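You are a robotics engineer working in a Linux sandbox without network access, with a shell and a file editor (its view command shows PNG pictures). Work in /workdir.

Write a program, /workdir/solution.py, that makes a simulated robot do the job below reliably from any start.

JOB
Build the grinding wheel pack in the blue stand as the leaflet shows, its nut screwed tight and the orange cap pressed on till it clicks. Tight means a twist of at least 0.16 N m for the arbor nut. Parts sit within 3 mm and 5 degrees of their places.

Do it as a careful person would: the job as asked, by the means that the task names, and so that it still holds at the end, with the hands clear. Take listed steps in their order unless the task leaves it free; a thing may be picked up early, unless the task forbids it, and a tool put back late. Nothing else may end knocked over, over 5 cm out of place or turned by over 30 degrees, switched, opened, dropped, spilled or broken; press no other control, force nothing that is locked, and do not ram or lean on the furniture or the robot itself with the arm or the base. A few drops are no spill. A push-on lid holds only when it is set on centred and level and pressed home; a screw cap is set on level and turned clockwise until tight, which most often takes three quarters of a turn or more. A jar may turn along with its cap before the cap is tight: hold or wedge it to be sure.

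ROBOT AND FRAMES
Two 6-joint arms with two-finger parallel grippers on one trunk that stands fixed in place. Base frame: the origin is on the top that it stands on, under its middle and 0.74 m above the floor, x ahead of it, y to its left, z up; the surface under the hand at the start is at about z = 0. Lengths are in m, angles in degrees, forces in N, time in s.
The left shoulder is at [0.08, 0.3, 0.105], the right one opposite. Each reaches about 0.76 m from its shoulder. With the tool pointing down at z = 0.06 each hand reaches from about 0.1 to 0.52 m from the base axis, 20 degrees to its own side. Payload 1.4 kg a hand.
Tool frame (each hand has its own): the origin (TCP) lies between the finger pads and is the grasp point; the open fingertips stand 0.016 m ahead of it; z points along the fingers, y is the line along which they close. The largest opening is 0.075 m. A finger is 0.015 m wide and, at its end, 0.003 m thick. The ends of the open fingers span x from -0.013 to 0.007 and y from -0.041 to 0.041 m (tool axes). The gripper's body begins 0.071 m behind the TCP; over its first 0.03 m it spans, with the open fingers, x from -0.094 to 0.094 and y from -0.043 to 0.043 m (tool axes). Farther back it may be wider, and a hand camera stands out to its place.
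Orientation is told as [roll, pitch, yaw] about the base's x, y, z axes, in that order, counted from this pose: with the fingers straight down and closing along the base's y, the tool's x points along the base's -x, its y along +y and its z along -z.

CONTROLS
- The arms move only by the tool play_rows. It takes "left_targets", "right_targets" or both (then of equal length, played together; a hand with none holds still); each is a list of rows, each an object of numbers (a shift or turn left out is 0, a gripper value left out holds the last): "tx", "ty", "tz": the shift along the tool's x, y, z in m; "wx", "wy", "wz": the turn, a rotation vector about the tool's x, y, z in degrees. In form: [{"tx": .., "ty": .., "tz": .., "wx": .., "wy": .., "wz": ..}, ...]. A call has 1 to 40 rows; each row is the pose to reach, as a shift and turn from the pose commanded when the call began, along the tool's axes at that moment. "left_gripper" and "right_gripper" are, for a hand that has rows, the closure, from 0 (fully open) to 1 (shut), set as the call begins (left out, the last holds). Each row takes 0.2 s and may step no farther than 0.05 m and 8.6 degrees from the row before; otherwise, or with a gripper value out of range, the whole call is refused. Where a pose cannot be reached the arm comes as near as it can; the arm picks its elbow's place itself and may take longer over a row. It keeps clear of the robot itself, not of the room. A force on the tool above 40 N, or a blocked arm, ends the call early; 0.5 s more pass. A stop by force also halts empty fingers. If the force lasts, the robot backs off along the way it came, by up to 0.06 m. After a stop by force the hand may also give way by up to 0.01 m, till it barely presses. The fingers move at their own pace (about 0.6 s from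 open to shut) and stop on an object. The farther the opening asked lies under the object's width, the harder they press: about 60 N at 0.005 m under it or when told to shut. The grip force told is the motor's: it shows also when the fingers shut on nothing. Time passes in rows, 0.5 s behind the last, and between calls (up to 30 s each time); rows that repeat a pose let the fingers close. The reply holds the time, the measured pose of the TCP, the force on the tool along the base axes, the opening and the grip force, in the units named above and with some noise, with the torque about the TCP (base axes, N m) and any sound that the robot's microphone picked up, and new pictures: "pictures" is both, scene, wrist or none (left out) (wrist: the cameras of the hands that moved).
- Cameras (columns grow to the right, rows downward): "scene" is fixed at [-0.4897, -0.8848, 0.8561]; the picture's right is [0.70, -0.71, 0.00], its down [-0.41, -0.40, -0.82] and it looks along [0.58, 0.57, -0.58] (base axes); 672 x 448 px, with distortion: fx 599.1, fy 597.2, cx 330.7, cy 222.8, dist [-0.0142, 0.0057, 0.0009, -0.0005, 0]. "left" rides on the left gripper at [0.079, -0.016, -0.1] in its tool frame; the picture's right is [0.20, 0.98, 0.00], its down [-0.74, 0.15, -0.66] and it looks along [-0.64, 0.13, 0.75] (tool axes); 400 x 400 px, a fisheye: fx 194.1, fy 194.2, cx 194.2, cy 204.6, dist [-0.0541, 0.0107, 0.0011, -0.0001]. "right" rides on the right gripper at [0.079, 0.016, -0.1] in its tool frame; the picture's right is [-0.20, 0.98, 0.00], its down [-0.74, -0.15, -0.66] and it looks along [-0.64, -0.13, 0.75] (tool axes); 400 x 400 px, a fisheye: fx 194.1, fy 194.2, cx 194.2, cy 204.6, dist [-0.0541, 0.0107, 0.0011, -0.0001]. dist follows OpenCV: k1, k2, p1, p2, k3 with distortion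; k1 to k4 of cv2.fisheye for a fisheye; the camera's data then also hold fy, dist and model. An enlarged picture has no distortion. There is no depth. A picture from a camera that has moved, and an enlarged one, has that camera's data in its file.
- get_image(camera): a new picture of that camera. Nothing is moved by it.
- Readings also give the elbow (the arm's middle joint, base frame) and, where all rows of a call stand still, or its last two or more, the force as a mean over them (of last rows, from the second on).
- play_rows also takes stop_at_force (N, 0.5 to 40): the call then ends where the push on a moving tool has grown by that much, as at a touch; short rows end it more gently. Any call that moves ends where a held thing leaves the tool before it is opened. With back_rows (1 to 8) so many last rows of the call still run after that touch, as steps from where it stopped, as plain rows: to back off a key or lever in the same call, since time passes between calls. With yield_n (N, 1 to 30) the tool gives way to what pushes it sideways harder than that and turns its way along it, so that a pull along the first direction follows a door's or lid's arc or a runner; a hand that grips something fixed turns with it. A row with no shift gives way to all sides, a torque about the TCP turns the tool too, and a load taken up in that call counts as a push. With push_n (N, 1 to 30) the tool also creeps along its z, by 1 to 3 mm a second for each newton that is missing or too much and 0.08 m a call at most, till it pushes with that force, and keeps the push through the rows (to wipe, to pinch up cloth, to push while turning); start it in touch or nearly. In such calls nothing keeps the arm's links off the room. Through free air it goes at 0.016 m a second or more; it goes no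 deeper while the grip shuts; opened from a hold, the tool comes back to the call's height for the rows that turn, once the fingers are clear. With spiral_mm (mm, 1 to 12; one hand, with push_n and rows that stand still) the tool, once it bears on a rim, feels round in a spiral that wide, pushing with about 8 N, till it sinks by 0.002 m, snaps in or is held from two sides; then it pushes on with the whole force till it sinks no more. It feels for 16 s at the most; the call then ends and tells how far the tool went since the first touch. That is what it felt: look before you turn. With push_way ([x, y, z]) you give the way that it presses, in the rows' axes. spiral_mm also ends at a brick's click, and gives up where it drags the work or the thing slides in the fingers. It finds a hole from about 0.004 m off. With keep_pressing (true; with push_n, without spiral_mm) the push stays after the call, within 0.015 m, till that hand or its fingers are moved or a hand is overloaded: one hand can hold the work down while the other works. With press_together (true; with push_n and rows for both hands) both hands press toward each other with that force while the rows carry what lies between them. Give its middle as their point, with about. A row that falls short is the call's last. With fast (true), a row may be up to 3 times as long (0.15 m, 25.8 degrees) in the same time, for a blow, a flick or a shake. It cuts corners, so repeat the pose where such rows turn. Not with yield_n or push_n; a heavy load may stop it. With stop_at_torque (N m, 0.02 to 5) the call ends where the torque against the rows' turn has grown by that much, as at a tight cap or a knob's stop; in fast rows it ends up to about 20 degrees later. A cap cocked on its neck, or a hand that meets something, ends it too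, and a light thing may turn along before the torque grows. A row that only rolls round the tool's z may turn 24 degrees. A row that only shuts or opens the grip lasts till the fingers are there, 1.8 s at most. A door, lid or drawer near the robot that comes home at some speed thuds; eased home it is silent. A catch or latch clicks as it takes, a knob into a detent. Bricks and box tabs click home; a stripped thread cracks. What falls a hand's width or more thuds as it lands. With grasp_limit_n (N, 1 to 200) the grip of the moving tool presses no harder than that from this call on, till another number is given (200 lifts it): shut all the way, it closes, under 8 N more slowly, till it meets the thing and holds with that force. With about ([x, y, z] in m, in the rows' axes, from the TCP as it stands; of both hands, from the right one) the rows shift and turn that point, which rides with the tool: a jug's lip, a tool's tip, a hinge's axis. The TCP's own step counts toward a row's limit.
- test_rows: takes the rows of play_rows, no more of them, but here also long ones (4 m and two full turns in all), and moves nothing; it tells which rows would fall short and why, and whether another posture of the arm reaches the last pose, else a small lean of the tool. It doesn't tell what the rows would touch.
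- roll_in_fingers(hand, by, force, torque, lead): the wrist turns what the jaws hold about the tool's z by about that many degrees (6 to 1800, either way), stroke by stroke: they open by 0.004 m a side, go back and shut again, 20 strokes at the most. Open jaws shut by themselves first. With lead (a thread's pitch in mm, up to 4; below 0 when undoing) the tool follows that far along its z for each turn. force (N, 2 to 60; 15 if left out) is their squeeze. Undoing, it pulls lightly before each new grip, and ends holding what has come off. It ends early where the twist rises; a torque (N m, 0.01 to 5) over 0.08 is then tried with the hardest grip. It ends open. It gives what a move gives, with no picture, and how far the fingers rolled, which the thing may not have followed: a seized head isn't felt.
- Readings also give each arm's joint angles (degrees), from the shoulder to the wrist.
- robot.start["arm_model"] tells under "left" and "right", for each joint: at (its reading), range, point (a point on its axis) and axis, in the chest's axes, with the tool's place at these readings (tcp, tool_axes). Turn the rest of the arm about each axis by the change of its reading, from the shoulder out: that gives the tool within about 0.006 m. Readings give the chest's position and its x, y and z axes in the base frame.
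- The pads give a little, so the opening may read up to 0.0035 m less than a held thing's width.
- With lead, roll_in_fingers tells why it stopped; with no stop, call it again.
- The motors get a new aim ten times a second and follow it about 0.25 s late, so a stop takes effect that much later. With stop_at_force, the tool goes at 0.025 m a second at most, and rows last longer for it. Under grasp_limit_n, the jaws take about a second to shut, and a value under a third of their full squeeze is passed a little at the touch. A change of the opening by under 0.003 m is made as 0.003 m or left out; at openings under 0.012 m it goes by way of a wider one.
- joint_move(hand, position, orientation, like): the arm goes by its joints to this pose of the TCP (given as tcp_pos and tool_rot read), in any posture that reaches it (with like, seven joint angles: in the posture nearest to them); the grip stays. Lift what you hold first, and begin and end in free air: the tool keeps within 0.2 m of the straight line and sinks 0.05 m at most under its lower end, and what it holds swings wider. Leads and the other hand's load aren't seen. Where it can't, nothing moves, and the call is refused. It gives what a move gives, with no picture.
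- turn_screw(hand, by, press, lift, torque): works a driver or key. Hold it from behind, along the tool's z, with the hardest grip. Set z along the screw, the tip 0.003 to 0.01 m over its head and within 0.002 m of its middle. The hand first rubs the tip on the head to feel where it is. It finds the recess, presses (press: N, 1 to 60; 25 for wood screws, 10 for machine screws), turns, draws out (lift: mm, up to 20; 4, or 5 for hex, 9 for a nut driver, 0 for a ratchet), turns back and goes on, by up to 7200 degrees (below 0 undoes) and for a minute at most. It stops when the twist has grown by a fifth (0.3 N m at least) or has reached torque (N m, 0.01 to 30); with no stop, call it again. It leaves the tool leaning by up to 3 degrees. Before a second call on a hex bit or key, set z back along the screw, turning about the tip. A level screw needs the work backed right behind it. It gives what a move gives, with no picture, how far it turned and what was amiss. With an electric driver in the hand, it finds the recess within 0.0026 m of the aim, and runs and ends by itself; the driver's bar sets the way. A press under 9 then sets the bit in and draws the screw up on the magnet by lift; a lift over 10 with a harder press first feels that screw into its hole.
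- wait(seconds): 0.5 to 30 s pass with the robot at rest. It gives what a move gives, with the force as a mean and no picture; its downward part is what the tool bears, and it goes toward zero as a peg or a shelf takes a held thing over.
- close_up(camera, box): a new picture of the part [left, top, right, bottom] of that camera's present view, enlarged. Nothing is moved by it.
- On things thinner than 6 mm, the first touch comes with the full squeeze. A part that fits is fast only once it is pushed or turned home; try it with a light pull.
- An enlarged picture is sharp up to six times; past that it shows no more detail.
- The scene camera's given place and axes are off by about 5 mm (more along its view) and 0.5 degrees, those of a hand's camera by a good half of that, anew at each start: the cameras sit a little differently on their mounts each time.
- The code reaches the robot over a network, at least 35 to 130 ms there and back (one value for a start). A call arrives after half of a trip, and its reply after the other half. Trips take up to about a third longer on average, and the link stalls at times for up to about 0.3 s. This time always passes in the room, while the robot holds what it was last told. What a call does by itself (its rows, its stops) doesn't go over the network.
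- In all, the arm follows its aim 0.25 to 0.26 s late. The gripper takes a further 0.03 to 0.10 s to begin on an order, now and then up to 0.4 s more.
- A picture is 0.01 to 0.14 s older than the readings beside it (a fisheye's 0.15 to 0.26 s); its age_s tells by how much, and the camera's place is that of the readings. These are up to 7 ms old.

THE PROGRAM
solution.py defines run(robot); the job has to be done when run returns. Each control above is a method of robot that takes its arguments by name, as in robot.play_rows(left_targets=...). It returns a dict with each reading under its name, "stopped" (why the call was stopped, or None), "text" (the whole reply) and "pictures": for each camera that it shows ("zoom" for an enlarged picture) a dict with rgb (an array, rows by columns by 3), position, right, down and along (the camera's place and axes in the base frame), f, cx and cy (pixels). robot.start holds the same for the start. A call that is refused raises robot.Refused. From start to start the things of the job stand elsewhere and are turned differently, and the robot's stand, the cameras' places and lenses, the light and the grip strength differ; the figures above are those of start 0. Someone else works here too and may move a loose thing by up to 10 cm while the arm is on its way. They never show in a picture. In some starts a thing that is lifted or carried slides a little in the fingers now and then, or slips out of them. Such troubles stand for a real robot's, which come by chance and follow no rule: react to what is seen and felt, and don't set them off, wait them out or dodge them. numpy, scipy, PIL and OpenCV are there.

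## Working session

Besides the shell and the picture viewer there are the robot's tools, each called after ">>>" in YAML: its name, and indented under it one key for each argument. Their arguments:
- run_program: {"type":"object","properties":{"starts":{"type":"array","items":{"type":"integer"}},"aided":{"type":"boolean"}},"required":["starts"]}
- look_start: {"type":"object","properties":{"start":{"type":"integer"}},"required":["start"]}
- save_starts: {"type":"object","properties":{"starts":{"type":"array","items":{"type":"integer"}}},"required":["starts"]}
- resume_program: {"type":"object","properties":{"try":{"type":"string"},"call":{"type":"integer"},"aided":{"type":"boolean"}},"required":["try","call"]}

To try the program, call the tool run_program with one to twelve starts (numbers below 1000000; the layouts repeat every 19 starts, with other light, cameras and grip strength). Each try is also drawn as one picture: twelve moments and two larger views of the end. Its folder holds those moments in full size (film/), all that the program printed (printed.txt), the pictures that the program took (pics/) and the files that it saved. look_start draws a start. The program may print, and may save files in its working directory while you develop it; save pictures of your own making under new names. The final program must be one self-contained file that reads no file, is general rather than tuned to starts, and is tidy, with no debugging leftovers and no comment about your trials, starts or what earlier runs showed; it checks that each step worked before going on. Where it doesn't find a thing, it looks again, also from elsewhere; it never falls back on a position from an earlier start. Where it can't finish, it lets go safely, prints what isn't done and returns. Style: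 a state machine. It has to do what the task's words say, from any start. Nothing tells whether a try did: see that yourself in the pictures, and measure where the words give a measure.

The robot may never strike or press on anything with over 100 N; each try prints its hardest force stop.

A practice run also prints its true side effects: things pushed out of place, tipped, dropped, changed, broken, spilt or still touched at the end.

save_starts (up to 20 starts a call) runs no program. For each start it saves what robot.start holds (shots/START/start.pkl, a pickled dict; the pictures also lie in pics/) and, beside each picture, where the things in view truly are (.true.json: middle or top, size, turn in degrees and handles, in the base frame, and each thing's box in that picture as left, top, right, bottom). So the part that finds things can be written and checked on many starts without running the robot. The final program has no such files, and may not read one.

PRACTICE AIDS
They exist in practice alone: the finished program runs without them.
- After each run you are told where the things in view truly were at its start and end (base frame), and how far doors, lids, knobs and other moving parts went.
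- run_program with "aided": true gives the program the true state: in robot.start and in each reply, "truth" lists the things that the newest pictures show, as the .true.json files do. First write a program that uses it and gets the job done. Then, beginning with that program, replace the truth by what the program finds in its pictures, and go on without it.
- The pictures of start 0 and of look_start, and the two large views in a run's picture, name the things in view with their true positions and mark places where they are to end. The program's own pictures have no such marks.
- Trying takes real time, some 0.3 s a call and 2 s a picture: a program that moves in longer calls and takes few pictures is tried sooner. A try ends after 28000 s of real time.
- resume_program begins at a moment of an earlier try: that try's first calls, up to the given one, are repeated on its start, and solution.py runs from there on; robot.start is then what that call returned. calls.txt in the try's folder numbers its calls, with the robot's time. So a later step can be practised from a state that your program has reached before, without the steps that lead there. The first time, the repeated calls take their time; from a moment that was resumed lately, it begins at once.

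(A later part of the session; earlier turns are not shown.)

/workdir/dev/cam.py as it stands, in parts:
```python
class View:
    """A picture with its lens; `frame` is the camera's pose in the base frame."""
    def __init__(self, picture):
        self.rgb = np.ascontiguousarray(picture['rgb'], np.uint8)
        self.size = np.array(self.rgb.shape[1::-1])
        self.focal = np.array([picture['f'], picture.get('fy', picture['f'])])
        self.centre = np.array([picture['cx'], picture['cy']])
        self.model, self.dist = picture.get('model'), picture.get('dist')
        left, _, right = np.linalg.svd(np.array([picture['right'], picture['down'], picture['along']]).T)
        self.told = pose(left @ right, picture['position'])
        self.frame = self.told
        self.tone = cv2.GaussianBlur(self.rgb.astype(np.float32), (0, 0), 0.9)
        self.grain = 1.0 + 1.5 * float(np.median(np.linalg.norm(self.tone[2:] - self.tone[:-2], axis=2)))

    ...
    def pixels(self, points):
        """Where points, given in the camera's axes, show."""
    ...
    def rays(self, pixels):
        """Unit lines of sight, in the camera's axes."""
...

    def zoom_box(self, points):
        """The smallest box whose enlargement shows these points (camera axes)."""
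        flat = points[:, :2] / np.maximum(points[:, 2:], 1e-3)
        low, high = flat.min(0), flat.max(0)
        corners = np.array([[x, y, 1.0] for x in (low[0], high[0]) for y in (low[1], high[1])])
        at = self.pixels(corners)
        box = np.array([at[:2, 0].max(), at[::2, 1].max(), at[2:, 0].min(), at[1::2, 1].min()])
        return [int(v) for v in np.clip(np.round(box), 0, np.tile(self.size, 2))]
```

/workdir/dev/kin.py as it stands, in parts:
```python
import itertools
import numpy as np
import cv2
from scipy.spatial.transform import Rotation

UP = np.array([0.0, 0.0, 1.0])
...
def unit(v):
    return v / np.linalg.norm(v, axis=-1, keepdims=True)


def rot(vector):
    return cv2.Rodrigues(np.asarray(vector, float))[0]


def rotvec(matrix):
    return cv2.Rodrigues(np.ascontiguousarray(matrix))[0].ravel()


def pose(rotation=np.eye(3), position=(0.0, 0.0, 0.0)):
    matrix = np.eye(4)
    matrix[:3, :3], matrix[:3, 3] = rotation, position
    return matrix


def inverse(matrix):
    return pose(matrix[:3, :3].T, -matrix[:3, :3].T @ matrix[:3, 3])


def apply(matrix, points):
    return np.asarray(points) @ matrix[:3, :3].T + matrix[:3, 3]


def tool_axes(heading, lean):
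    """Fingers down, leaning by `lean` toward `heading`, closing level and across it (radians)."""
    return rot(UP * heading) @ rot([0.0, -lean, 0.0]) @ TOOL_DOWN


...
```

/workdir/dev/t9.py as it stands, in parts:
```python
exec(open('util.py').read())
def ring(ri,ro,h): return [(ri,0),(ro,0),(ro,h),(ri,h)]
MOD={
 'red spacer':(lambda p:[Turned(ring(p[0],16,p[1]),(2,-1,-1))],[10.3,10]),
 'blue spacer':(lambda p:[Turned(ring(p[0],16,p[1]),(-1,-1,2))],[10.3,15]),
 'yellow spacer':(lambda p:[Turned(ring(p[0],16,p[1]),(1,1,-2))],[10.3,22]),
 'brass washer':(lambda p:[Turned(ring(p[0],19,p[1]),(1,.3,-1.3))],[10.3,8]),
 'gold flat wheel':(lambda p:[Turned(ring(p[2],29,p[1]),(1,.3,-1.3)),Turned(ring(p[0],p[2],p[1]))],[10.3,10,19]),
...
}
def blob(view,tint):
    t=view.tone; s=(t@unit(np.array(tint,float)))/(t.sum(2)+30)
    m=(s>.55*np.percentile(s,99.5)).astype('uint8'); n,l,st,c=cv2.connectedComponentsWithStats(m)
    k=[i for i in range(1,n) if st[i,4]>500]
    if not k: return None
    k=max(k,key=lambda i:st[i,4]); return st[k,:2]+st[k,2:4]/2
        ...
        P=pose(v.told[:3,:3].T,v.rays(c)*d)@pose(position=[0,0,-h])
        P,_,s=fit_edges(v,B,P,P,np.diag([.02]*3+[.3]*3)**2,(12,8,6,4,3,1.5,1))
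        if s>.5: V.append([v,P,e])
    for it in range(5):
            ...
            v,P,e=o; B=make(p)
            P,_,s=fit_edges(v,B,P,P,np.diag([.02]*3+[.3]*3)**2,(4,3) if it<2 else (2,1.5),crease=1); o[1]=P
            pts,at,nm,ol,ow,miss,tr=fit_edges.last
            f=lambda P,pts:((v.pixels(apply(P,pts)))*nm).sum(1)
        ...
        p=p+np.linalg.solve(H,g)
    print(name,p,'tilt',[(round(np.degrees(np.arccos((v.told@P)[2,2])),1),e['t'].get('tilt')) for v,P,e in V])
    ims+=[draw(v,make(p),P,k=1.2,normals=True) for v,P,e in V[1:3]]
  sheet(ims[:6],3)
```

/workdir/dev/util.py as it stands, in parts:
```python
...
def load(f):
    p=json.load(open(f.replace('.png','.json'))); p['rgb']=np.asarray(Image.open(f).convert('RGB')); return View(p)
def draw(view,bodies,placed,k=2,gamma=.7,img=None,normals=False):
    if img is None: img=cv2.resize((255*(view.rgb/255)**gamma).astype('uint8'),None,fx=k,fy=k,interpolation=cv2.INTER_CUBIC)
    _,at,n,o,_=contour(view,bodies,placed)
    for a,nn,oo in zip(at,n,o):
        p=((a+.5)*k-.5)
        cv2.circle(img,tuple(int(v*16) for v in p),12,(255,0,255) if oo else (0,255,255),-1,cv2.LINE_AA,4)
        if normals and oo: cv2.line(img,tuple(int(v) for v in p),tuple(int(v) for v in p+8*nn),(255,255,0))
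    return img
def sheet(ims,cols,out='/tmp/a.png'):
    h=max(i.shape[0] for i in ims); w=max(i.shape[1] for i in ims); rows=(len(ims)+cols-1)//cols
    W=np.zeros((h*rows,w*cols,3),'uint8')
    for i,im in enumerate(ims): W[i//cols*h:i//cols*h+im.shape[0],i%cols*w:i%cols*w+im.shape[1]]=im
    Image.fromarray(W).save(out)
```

View /tmp/a.png

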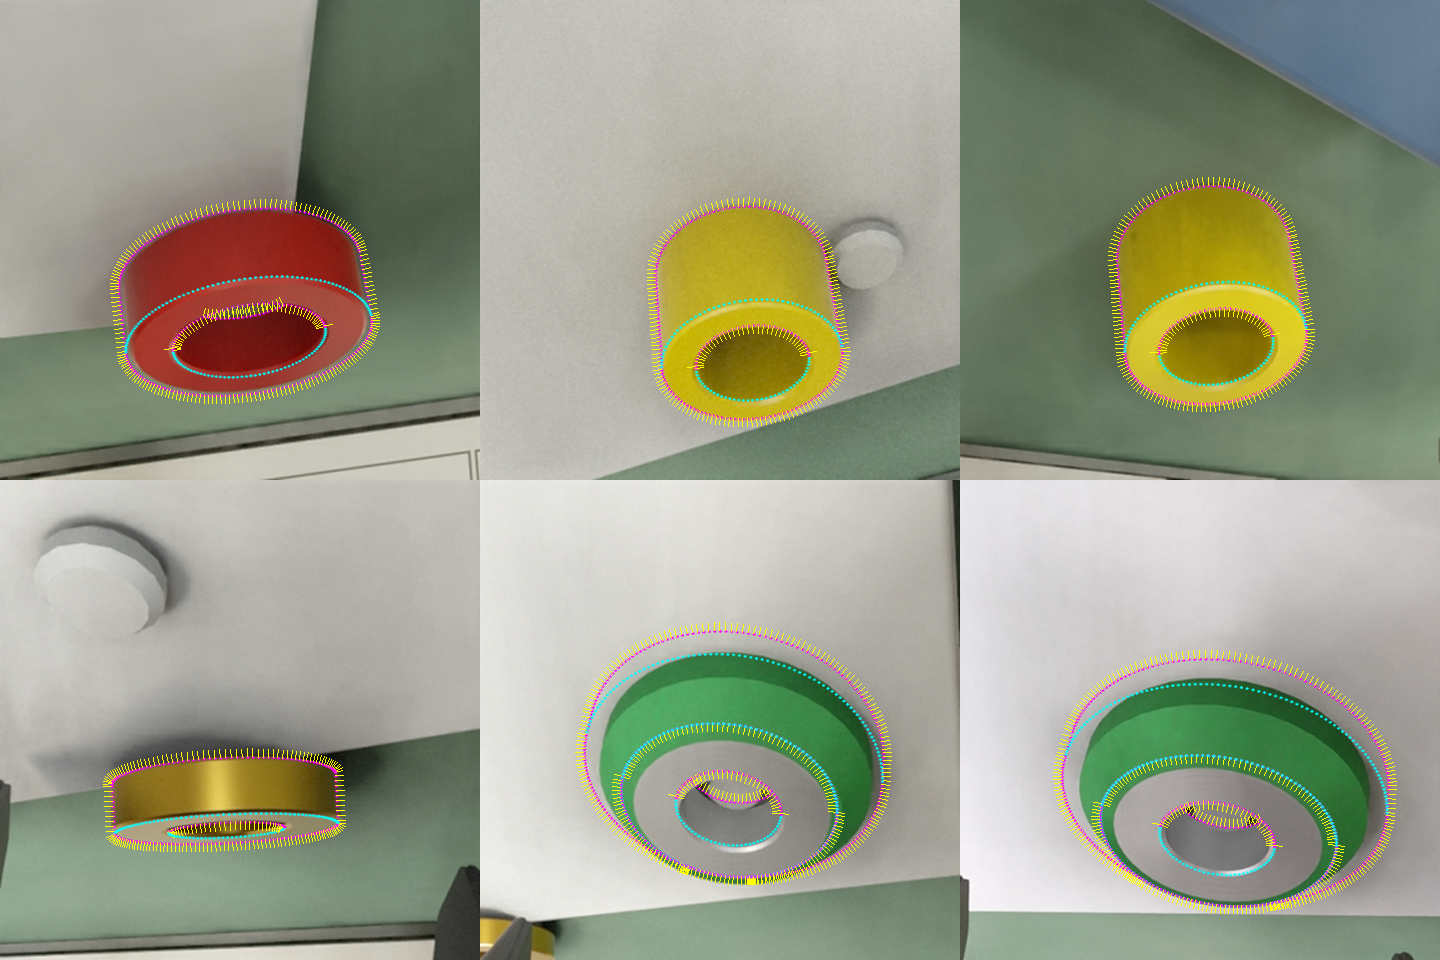

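```bash
cd /workdir/dev; cp shapes.py shapes_old.py; cat > shapes.py <<'EOF'


# ---------------------------------------------------------------- solids, and fitting them to a picture

class Turned:
    """A solid of revolution about z, from its section: (radius, height) in mm, anticlockwise."""

    def __init__(self, section, tint=(0, 0, 0), lift=0.0):
        self.tint = np.array(tint, float)
        self.corner = np.array(section, float) / 1000 + [0.0, lift]
        self.step = np.roll(self.corner, -1, 0) - self.corner
        self.length = np.linalg.norm(self.step, axis=1)
        self.normal = self.step[:, ::-1] * [1, -1] / self.length[:, None]

    def hit(self, eye, rays):
        """How far along each ray from the eye the solid begins."""
        nr, nz = self.normal.T
        rest = (self.normal * self.corner).sum(1) - nz * eye[2]
        rise = rays[:, 2:] * nz
        a = nr ** 2 * (rays[:, :2] ** 2).sum(1, keepdims=True) - rise ** 2 + 1e-18
        b = nr ** 2 * (rays[:, :2] @ eye[:2])[:, None] + rest * rise
        c = nr ** 2 * (eye[:2] @ eye[:2]) - rest ** 2
        root = np.sqrt(np.maximum(b * b - a * c, 0))
        far = np.stack([(-b - root) / a, (-b + root) / a])
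        r = np.hypot(eye[0] + far * rays[:, :1], eye[1] + far * rays[:, 1:2]) - self.corner[:, 0]
        z = eye[2] + far * rays[:, 2:] - self.corner[:, 1]
        along = (r * self.step[:, 0] + z * self.step[:, 1]) / self.length ** 2
        real = (np.abs(r * nr + z * nz) < 1e-6) & (along >= 0) & (along <= 1) & (far > 0)
        return np.where(real, far, np.inf).min((0, 2))

    def edges(self, eye, spacing):
        """Points on the rims and flanks that may show, with their tangents."""
        bearing, distance = np.arctan2(eye[1], eye[0]), np.hypot(*eye[:2]) + 1e-9
        for k, (radius, height) in enumerate(self.corner):
            if radius > 0:
                out = level(np.linspace(0, 2 * np.pi, max(12, int(2 * np.pi * radius / spacing)), endpoint=False))
                sight = np.stack([out @ eye - radius, np.full(len(out), eye[2] - height)], 1)
                out = out[(sight @ self.normal[k - 1] > 0) | (sight @ self.normal[k] > 0)]
                yield out * radius + UP * height, np.cross(UP, out)
            nr, nz = self.normal[k]
            cosine = (nr * radius + nz * (height - eye[2])) / (nr * distance) if abs(nr) > 0.1 else 2
            count = int(self.length[k] / spacing)
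            if abs(cosine) < 1 and 2 * radius + self.step[k, 0] > 0 and count:
                section = self.corner[k] + self.step[k] * (np.arange(count)[:, None] + 0.5) / count
                for sign in (1, -1):
                    plane = np.array([level(bearing + sign * np.arccos(cosine)), UP])
                    yield section @ plane, np.tile(unit(self.step[k] @ plane), (count, 1))


class Hull:
    """A convex solid: all that lies within `rounding` of the hull of its corners (mm)."""

    def __init__(self, corners, tint=(0, 0, 0), rounding=0.0):
        self.tint, self.rounding = np.array(tint, float), rounding / 1000
        self.corners = np.array(corners, float) / 1000
        hull = ConvexHull(self.corners)
        self.planes = hull.equations
        self.seams = [(a, b, self.corners[np.intersect1d(hull.simplices[a], hull.simplices[b])])
                      for a, others in enumerate(hull.neighbors) for b in others
                      if a < b and not np.allclose(self.planes[a], self.planes[b])]

    def hit(self, eye, rays):
        slope = rays @ self.planes[:, :3].T + 1e-12
        far = (0.7 * self.rounding - self.planes @ [*eye, 1.0]) / slope
        enters, leaves = np.where(slope < 0, far, 0).max(1), np.where(slope > 0, far, np.inf).min(1)
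        return np.where(enters < leaves, enters, np.inf)

    def edges(self, eye, spacing):
        faces_eye = self.planes @ [*eye, 1.0] > self.rounding
        for a, b, (start, end) in self.seams:
            if faces_eye[a] != faces_eye[b]:
                out = unit(np.cross(eye - start, end - start))
                out *= np.sign(out @ (start - self.corners.mean(0)))
                count = max(1, int(np.linalg.norm(end - start) / spacing))
                spots = (np.arange(count)[:, None] + 0.5) / count
                yield start + spots * (end - start) + out * self.rounding, np.tile(unit(end - start), (count, 1))


def box_corners(low, high):
    return np.array(list(itertools.product(*zip(low, high))), float)


def depths(solids, placed, rays):
    """For each solid, placed in the camera's frame, how far along each ray it begins."""
    eye = inverse(placed)[:3, 3]
    return np.array([solid.hit(eye, rays @ placed[:3, :3]) for solid in solids])


def nearest_solid(solids, placed, rays):
    far = depths(solids, placed, rays)
    return np.where(np.isfinite(far.min(0)), far.argmin(0), -1)


def contour(view, solids, placed, pixel_spacing=4.0):
    """The edge points that show: model points, pixels, normals, the change of tint across, and which part solids."""
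    sight = view.rays(view.size / 2 + np.array([[0, 0], [1, 0], [0, 1]]))
    pixel = np.linalg.norm(placed[:3, 3]) * np.linalg.norm(sight[1:] - sight[0], axis=1).mean()
    pieces = [piece for solid in solids for piece in solid.edges(inverse(placed)[:3, 3], pixel_spacing * pixel)]
    points, tangents = (np.concatenate(column) for column in zip(*pieces))
    seen = apply(placed, points)
    at = view.pixels(seen)
    shows = np.all((at > 3) & (at < view.size - 4), 1)
    for cover, where in [(solids, placed), *view.covers]:
        shows[shows] = depths(cover, where, unit(seen[shows])).min(0) > np.linalg.norm(seen[shows], axis=1) - 0.0003
    points, at = points[shows], at[shows]
    way = view.pixels(apply(placed, points + 1e-4 * tangents[shows])) - at
    normal = unit(way[:, ::-1] * [-1, 1] + 1e-12)
    aside = max(1.0, 0.0012 / pixel) * normal
    before, after = (nearest_solid(solids, placed, view.rays(at + side * aside)) for side in (-1, 1))
    tints = np.array([solid.tint for solid in solids] + [np.zeros(3)])
    return points, at, normal, tints[before] - tints[after], before != after


def edge_candidates(view, at, normal, tint, reach):
    """Along each normal: where the picture has edges, and how well each suits the expected change of tint."""
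    offsets = np.arange(-reach, reach + 1)
    line = at[:, None] + offsets[:, None] * normal[:, None]
    colours = sum(view.sample(line + side * normal[:, None, ::-1] * [1, -1]) for side in (-1.5, 0, 1.5)) / 3
    fall = colours[:, :-2] - colours[:, 2:]
    slope = np.linalg.norm(fall, axis=2)
    tinted = tint.any(1)
    slope[tinted] = 0.1 * slope[tinted] + np.maximum((fall[tinted] * unit(tint[tinted])[:, None]).sum(2), 0)
    left, mid, right = slope[:, :-2], slope[:, 1:-1], slope[:, 2:]
    where = offsets[2:-2] + np.clip((right - left) / (2 * np.maximum(2 * mid - left - right, 1e-6)), -0.5, 0.5)
    contrast = mid / (colours[:, 2:-2].mean(2) + 20)
    strength = ((mid > left) & (mid >= right)) * mid ** 2 / (mid ** 2 + view.grain ** 2)
    return where, strength * contrast / (contrast.max(1, keepdims=True) + 1e-9)


Fit = collections.namedtuple('Fit', 'placed information match')


def fit_edges(view, solids, prior, spread, widths, start=None):
    """Pull the solids' edges onto the picture's, from coarse to fine. Poses are in the camera's frame."""
    placed, firmness = prior if start is None else start, np.linalg.inv(spread)
    for width in widths:
        found = contour(view, solids, placed, 3.0 if width < 3 else 5.0)
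        if width > 3:
            found = [column[found[-1]] for column in found]
        points, at, normal, tint, border = found
        if border.sum() < 12:
            return Fit(placed, firmness, 0.0)
        where, strength = edge_candidates(view, at, normal, tint, int(2.5 * width + 4))
        for _ in range(4):
            seen = apply(placed, points)
            now = view.pixels(seen)
            shift = np.stack([((view.pixels(seen + step) - now) * normal).sum(1) for step in 1e-5 * np.eye(3)], 1) / 1e-5
            slopes = np.hstack([shift, np.cross(seen - placed[:3, 3], shift)])
            gap = where - ((now - at) * normal).sum(1, keepdims=True)
            pull = strength * np.exp(-gap ** 2 / (2 * width ** 2))
            miss = (pull ** 2 * gap).sum(1) / ((pull ** 2).sum(1) + 1e-12)
            trust = pull.max(1) / (pull.max(1) + 0.2)
            weight = trust * np.where(border, 1.0, 0.5) / (2 * width) ** 2
            information = slopes.T @ (slopes * weight[:, None])
            pulled = slopes.T @ (weight * miss) - firmness @ difference(placed, prior)
            placed = nudge(placed, np.linalg.solve(information + firmness, pulled))
    fit_edges.last = (points, now, normal, border, miss, trust)  # DEBUG
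    return Fit(placed, information, float(pull.max(1)[border].mean()))
EOF
python - <<'EOF'
import re
k=open('kin.py').read()
k=k.replace("import itertools\nimport numpy as np\nimport cv2\n","import collections\nimport enum\nimport itertools\n\nimport cv2\nimport numpy as np\nfrom scipy.optimize import least_squares\nfrom scipy.spatial import ConvexHull\n")
k=k.replace("def rot(vector):",'''def level(heading):
    return np.stack([np.cos(heading), np.sin(heading), np.zeros_like(heading)], -1)


def rot(vector):''')
k=k.replace("def tool_axes(",'''def nudge(placed, change):
    """The pose shifted and turned about its own origin, along the axes that it is given in."""
    return pose(rot(change[3:]) @ placed[:3, :3], placed[:3, 3] + change[:3])


def difference(placed, base):
    return np.concatenate([placed[:3, 3] - base[:3, 3], rotvec(placed[:3, :3] @ base[:3, :3].T)])


def tool_axes(''')
open('kin.py','w').write(k)
c=open('cam.py').read()
c=c.replace("        self.frame = self.told\n","        self.frame = self.told\n        self.covers = []\n")
c=c.replace("    def zoom_box(",'''    def sample(self, at):
        at = np.asarray(at, np.float32)
        return cv2.remap(self.tone, at[..., 0], at[..., 1], cv2.INTER_LINEAR, borderMode=cv2.BORDER_REPLICATE)

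    def zoom_box(''')
open('cam.py','w').write(c)
u=open('util.py').read()
u=u.replace("_,at,n,o,_=contour","_,at,n,_,o=contour")
open('util.py','w').write(u)
t=open('t9.py').read()
t=t.replace("def ring(ri,ro,h): return [(ri,0),(ro,0),(ro,h),(ri,h)]","""def ring(ri,ro,h,a=0,b=0):
    L=[(ri,a),(ri+a,0),(ro-b,0),(ro,b),(ro,h-b),(ro-b,h),(ri+a,h),(ri,h-a)]
    return list(dict.fromkeys(L))""")
t=t[:t.index('MOD={')]+'''MOD={
 'red spacer':(lambda p:[Turned(ring(p[0],16,p[1],p[2],p[3]),(2,-1,-1))],[10.3,10,.6,.6]),
 'blue spacer':(lambda p:[Turned(ring(p[0],16,p[1],p[2],p[3]),(-1,-1,2))],[10.3,15,.6,.6]),
 'yellow spacer':(lambda p:[Turned(ring(p[0],16,p[1],p[2],p[3]),(1,1,-2))],[10.3,22,.6,.6]),
 'brass washer':(lambda p:[Turned(ring(p[0],19,p[1],p[2],p[3]),(1,.3,-1.3))],[10.3,8,.6,.6]),
 'gold flat wheel':(lambda p:[Turned(ring(p[2],29,p[1]),(1,.3,-1.3)),Turned(ring(p[0],p[2],p[1],p[3]))],[10.3,10,20,.6]),
 'green bevel wheel':(lambda p:[Turned([(p[2],0),(28,0),(28,p[3]),(p[4],p[1]),(p[2],p[1])],(-1.5,2,-.5)),Turned(ring(p[0],p[2],p[1],p[5]))],[10.3,12,20,5.5,22.5,.6]),
 'purple cup wheel':(lambda p:[Turned([(p[2],p[3]),(p[4],p[9]),(29,p[7]),(29,p[1]),(p[5],p[1])],(1,-2,1)),Turned(ring(p[0],p[6],p[3],p[8]))],[10.3,17,21,6,25,22,23,13,.6,6]),
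}
'''+t[t.index('def blob'):]
t=t.replace("fit_edges(v,B,P,P,","fit_edges(v,B,P,").replace(",crease=1","").replace("(12,8,6,4,3,1.5,1)","(20,12,8,5,3,1.5,1)")
t=t.replace("pts,at,nm,ol,ow,miss,tr=fit_edges.last","pts,at,nm,ol,miss,tr=fit_edges.last; ow=[int(np.argmin([segd(b,x) for b in B])) for x in pts]")
t=t.replace("def blob(","""def segd(b,x):
    rz=np.array([np.hypot(*x[:2]),x[2]]); a=np.clip(((rz-b.corner)*b.step).sum(1)/b.length**2,0,1); return np.linalg.norm(b.corner+a[:,None]*b.step-rz,axis=1).min()
def blob(""").replace("if s>.5: V.append([v,P,e])","print('  %.2f'%s,end='')\n        if s>.3: V.append([v,P,e])").replace("k=1.2,normals=True","k=1.5").replace("sheet(ims[:6],3)","sheet([i[180:,60:540] for i in ims],4)").replace("(round(np.degrees(np.arccos((v.told@P)[2,2])),1)","(round(float(np.degrees(np.arccos((v.told@P)[2,2]))),1)")
open('t9.py','w').write(t)
EOF
time python t9.py
```

```text
  0.71  0.84  0.80  0.26  0.84  0.84red spacer [10.1   7.79 -0.    0.  ] tilt [(2.6, 0), (5.0, 0), (1.7, 0), (7.2, 0), (1.0, 0)]
  0.68  0.80  0.80blue spacer [10.09 13.59  0.08 -0.04] tilt [(4.7, 0), (4.9, 0), (5.1, 0)]
  0.78  0.86  0.88  0.76  0.85  0.87yellow spacer [10.02 20.47  0.08 -0.03] tilt [(4.3, 0), (4.3, 0), (4.6, 0), (2.3, 0), (2.3, 0), (2.9, 0)]
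  0.79  0.73  0.67  0.74  0.14  0.13brass washer [10.18  6.28  0.43  0.02] tilt [(17.6, 20), (17.5, 20), (17.8, 20), (4.0, 0)]
  0.17  0.61  0.17  0.51  0.15  0.53gold flat wheel [10.22  9.47 20.37  0.35] tilt [(2.1, 0), (5.2, 0), (3.9, 0)]
  0.82  0.34  0.50  0.83  0.22  0.13green bevel wheel [10.32 11.32 20.26  5.92 22.58  0.38] tilt [(0.6, 0), (1.7, 0), (4.1, 0), (3.5, 0)]
  0.61  0.57  0.53purple cup wheel [10.78 17.28 22.52  6.05 24.83 22.2  22.34 14.53  0.04  5.88] tilt [(19.5, 18), (18.7, 18), (19.5, 18)]
real	0m20.278s
user	0m30.562s
sys	0m0.445s
```

View /tmp/a.png

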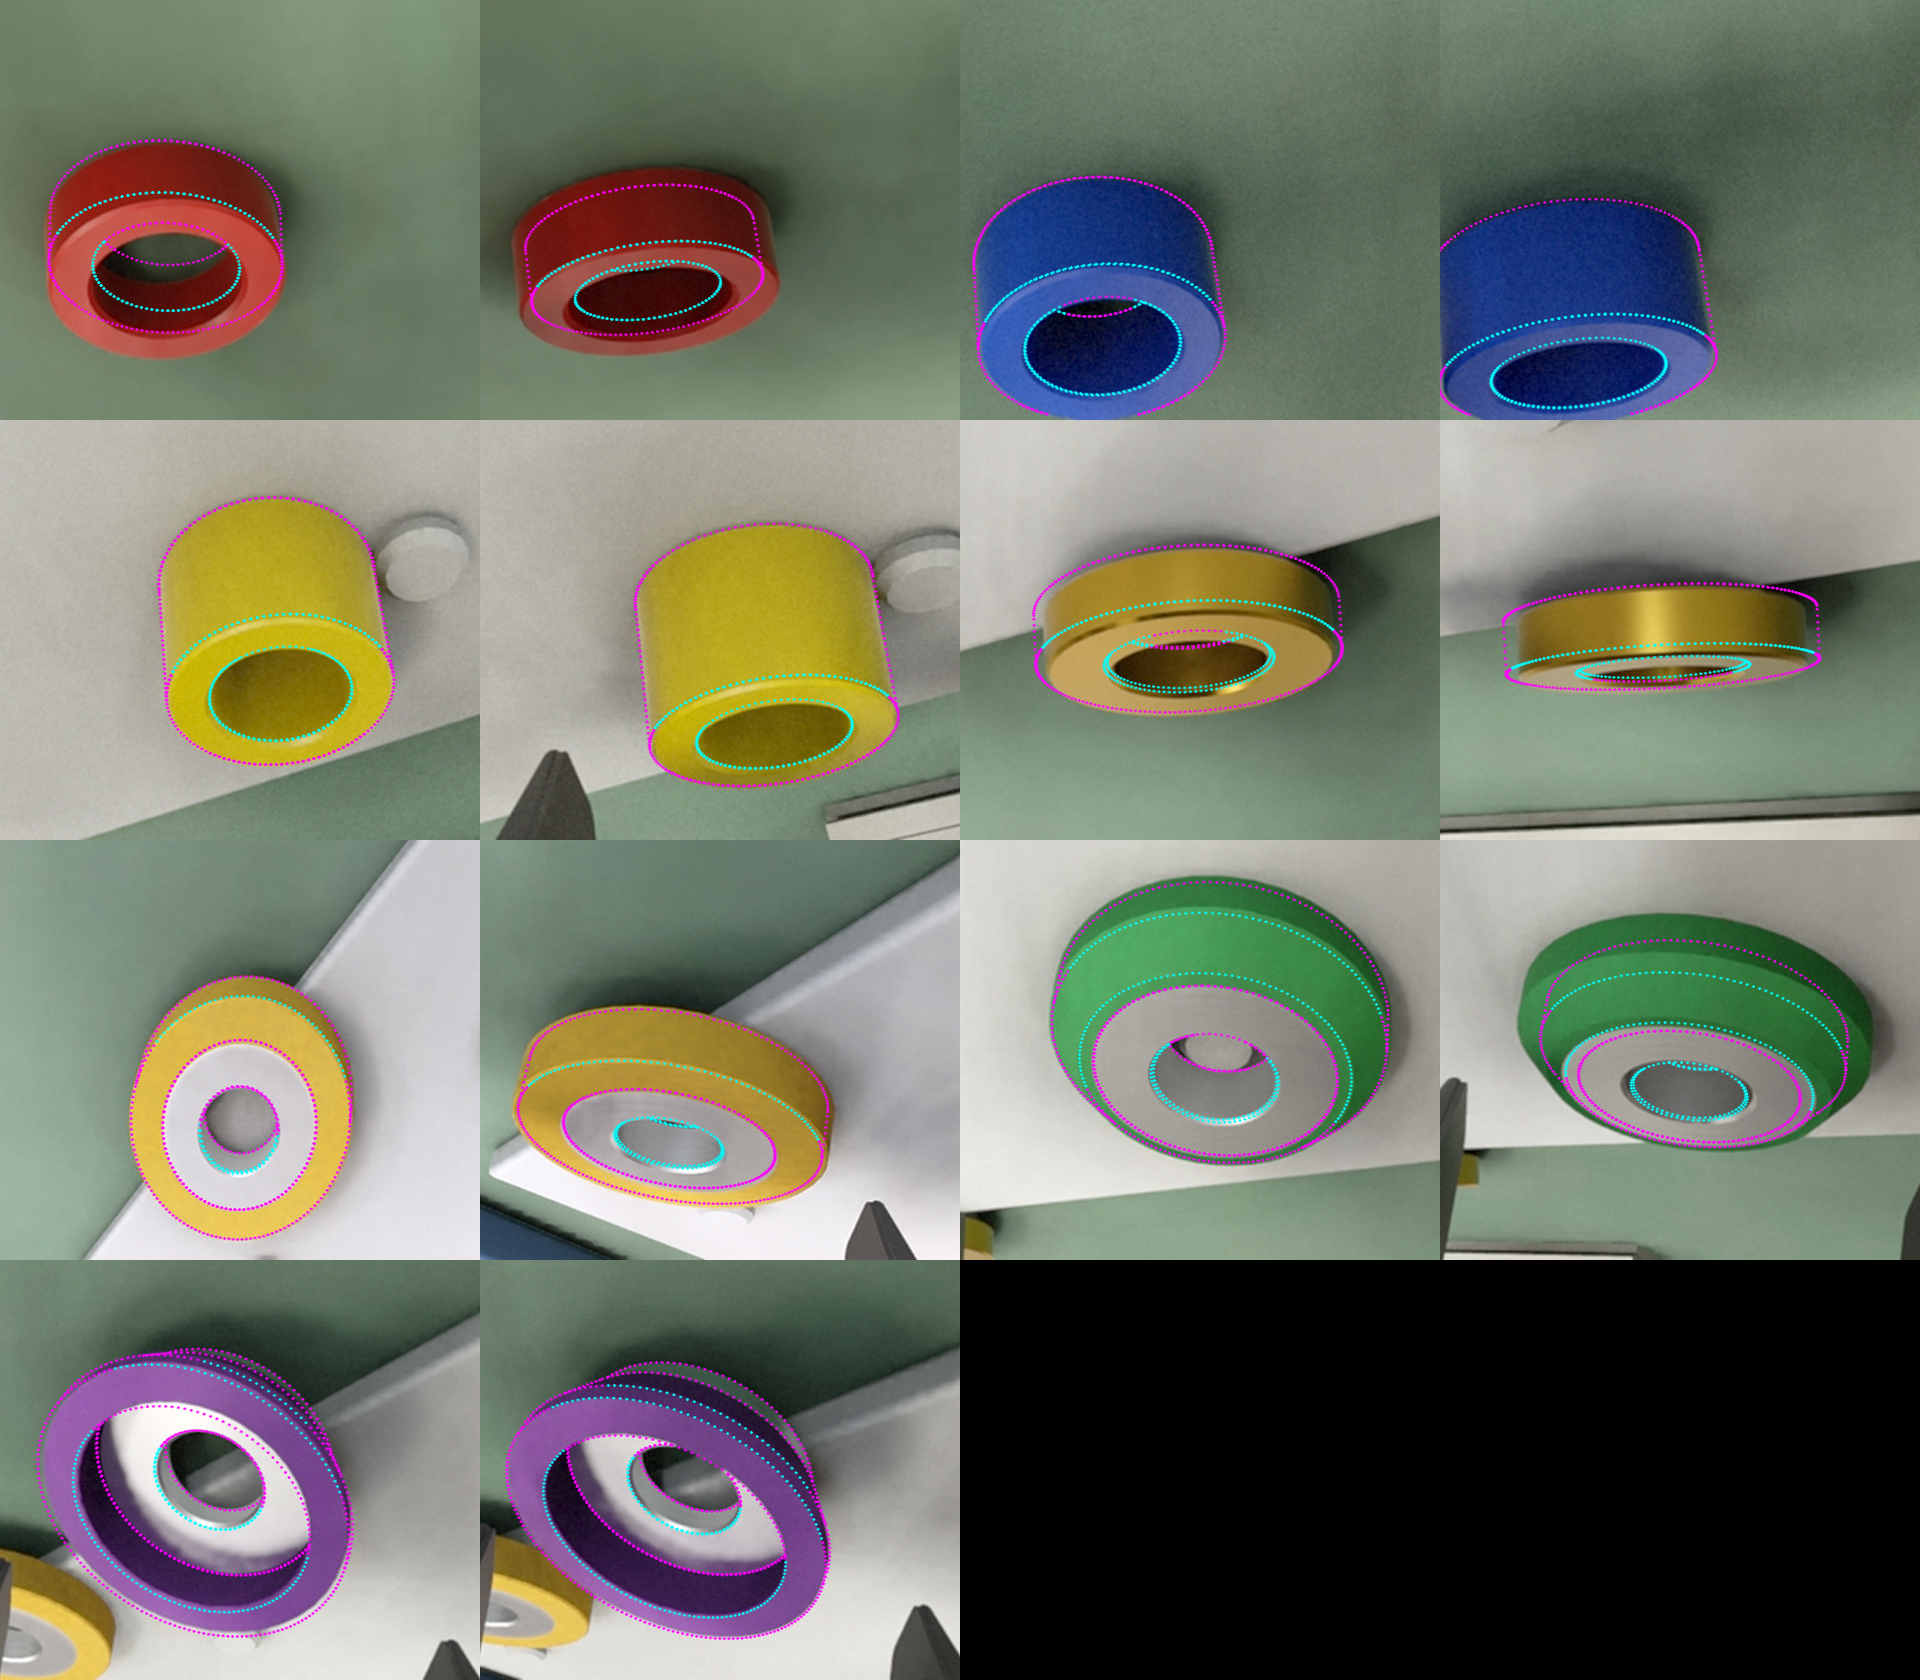

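```bash
cd /workdir/dev; cat > t10.py <<'EOF'
__name__='x'
exec(open('t9.py').read())
L=sum([pickle.load(open(f'../runs/007_start{s}/log.pkl','rb')) for s in (10,14)],[])
ims=[]
for i in (4,12):
    e=L[i]; make,p=MOD[e['name']]
    v=View(e['pic']); B=make(p); c=blob(v,B[0].tint)
    print({k:x for k,x in e['pic'].items() if k!='rgb'})
    d=np.linalg.norm(e['t']['centre']-v.told[:3,3])
    P0=P=pose(v.told[:3,:3].T,v.rays(c)*d)@pose(position=[0,0,-p[1]/2000])
    ims.append(draw(v,B,P,k=1))
    for w in (20,12,8,5):
        P,I,s=fit_edges(v,B,P0,np.diag([.02]*3+[.3]*3)**2,(w,),P); print(w,s,difference(P,P0)*([1000]*3+[57]*3), np.abs(fit_edges.last[4]).mean())
        ims.append(draw(v,B,P,k=1))
sheet(ims,5)
EOF
python t10.py
```

```text
{'position': array([0.14, 0.1 , 0.26]), 'right': array([ 0.78,  0.62, -0.11]), 'down': array([ 0.31, -0.22,  0.93]), 'along': array([ 0.55, -0.75, -0.36]), 'f': 567.4, 'cx': 140.3, 'cy': 733.6, 'age_s': 0.221}
20 0.9147926321409999 [ 0.18 -1.12  6.71 -2.49 -0.59 -1.14] 1.0515283093817416
12 0.9472000479090604 [ 0.09 -0.43  5.97 -2.54 -0.67 -0.48] 0.7526809160132933
8 0.962514877073413 [ 0.09 -0.33  5.7  -2.43 -0.45 -0.57] 0.626929303329422
5 0.9527433714186636 [ 0.09 -0.21  5.46 -2.25 -0.47 -0.57] 0.548462664418496
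{'position': array([0.23, 0.18, 0.08]), 'right': array([ 0.36,  0.92, -0.12]), 'down': array([0.26, 0.03, 0.97]), 'along': array([ 0.9 , -0.38, -0.23]), 'f': 576.7, 'cx': 212.0, 'cy': 400.2, 'age_s': 0.212}
20 0.8850788289233978 [-0.72  3.33  5.26 -2.3  -0.27 -0.18] 2.0716547278906075
12 0.9116126989671345 [-0.64  3.99  2.29 -2.1  -0.31 -0.27] 0.867858167029029
8 0.8491131833004084 [-0.64  4.06  2.17 -2.23 -0.34 -0.28] 0.7773495173093862
5 0.8699036827577504 [-0.63  4.04  2.17 -2.17 -0.34 -0.27] 0.668819640304489
```

View /tmp/a.png

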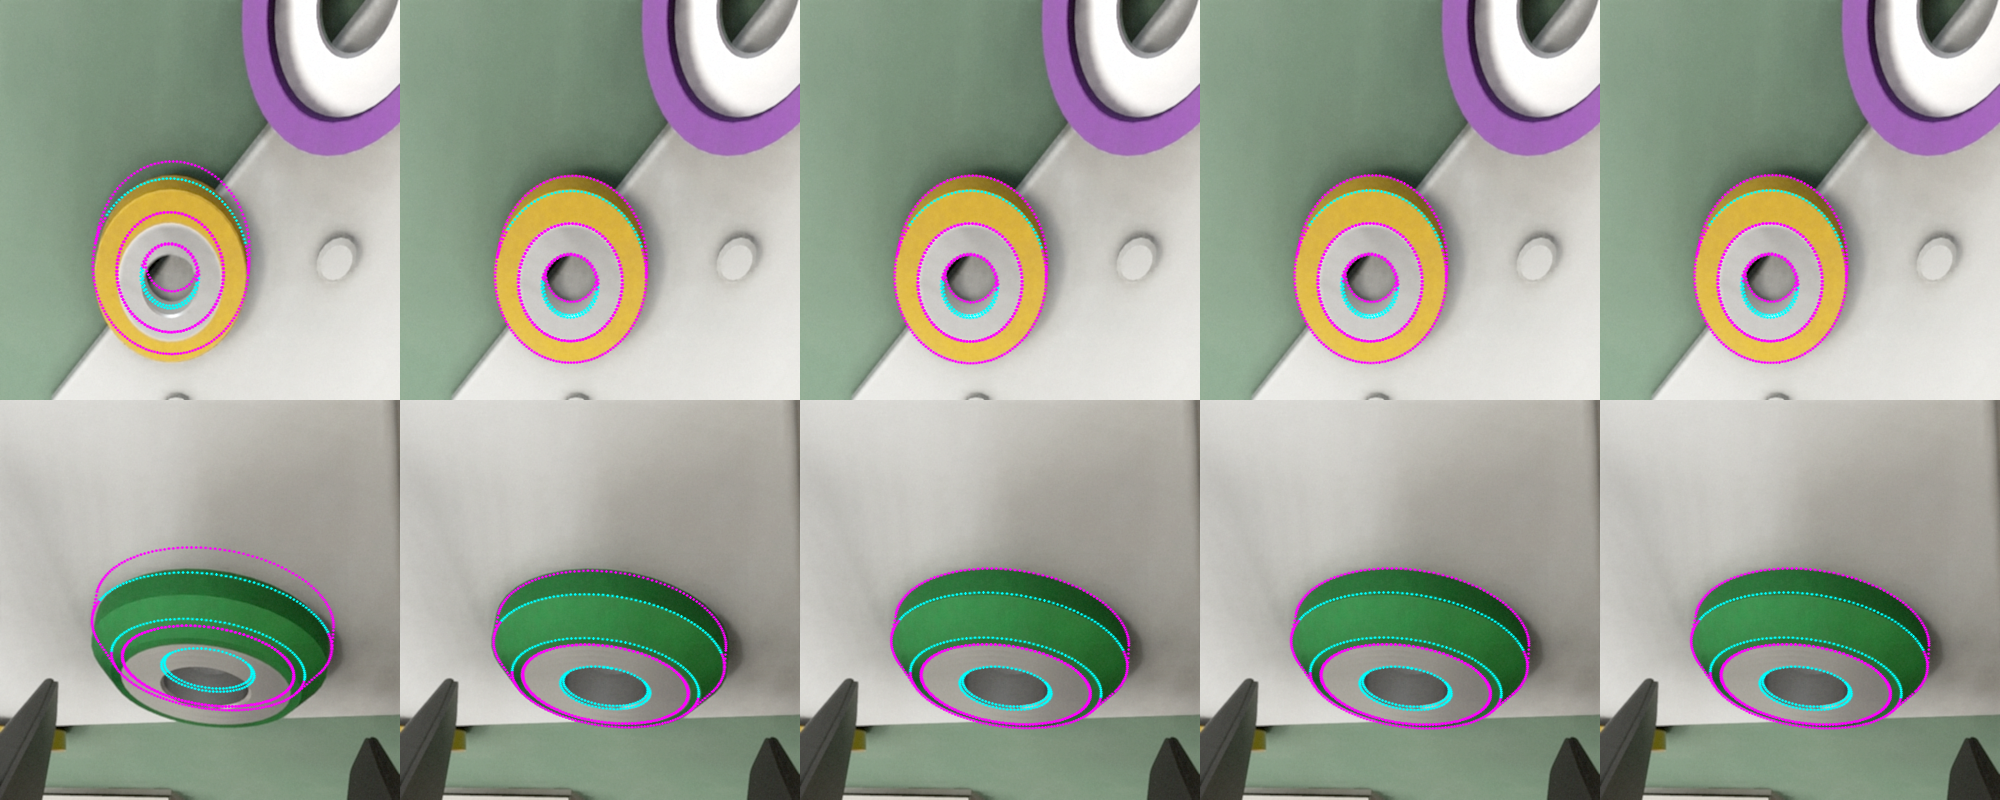

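```bash
cd /workdir/dev; python - <<'EOF'
s=open('shapes.py').read()
s=s.replace("""            placed = nudge(placed, np.linalg.solve(information + firmness, pulled))""","""            spin = np.concatenate([np.zeros(3), placed[:3, 2]]) * (1e4 if is_round else 0.0)
            placed = nudge(placed, np.linalg.solve(information + firmness + np.outer(spin, spin), pulled))""")
s=s.replace("    for width in widths:\n","    is_round = all(isinstance(solid, Turned) for solid in solids)\n    for width in widths:\n")
open('shapes.py','w').write(s)
EOF
python t9.py
```

```text
  0.74  0.82  0.83  0.68  0.83  0.83red spacer [10.07  9.01  0.09 -0.04] tilt [(3.3, 0), (3.1, 0), (3.3, 0), (2.6, 0), (2.5, 0), (2.4, 0)]
  0.71  0.78  0.77blue spacer [10.09 14.05  0.08 -0.04] tilt [(5.0, 0), (5.0, 0), (5.1, 0)]
  0.78  0.86  0.88  0.76  0.84  0.86yellow spacer [10.02 21.06  0.08 -0.03] tilt [(4.5, 0), (4.3, 0), (4.5, 0), (2.6, 0), (2.5, 0), (2.9, 0)]
  0.77  0.75  0.67  0.74  0.14  0.13brass washer [10.21  7.96  0.53  0.01] tilt [(17.0, 20), (17.9, 20), (17.8, 20), (4.7, 0)]
  0.82  0.81  0.76  0.86  0.83  0.81gold flat wheel [10.19  9.44 20.09  0.29] tilt [(2.4, 0), (2.2, 0), (2.6, 0), (3.9, 0), (4.0, 0), (4.1, 0)]
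  0.82  0.81  0.80  0.83  0.79  0.80green bevel wheel [10.19 11.95 20.1   5.84 22.52  0.64] tilt [(1.9, 0), (1.9, 0), (2.1, 0), (3.9, 0), (3.9, 0), (3.7, 0)]
  0.61  0.53  0.55purple cup wheel [10.74 17.02 22.42  6.19 24.76 22.24 22.36 14.14  0.01  5.76] tilt [(19.5, 18), (19.7, 18), (19.4, 18)]
```

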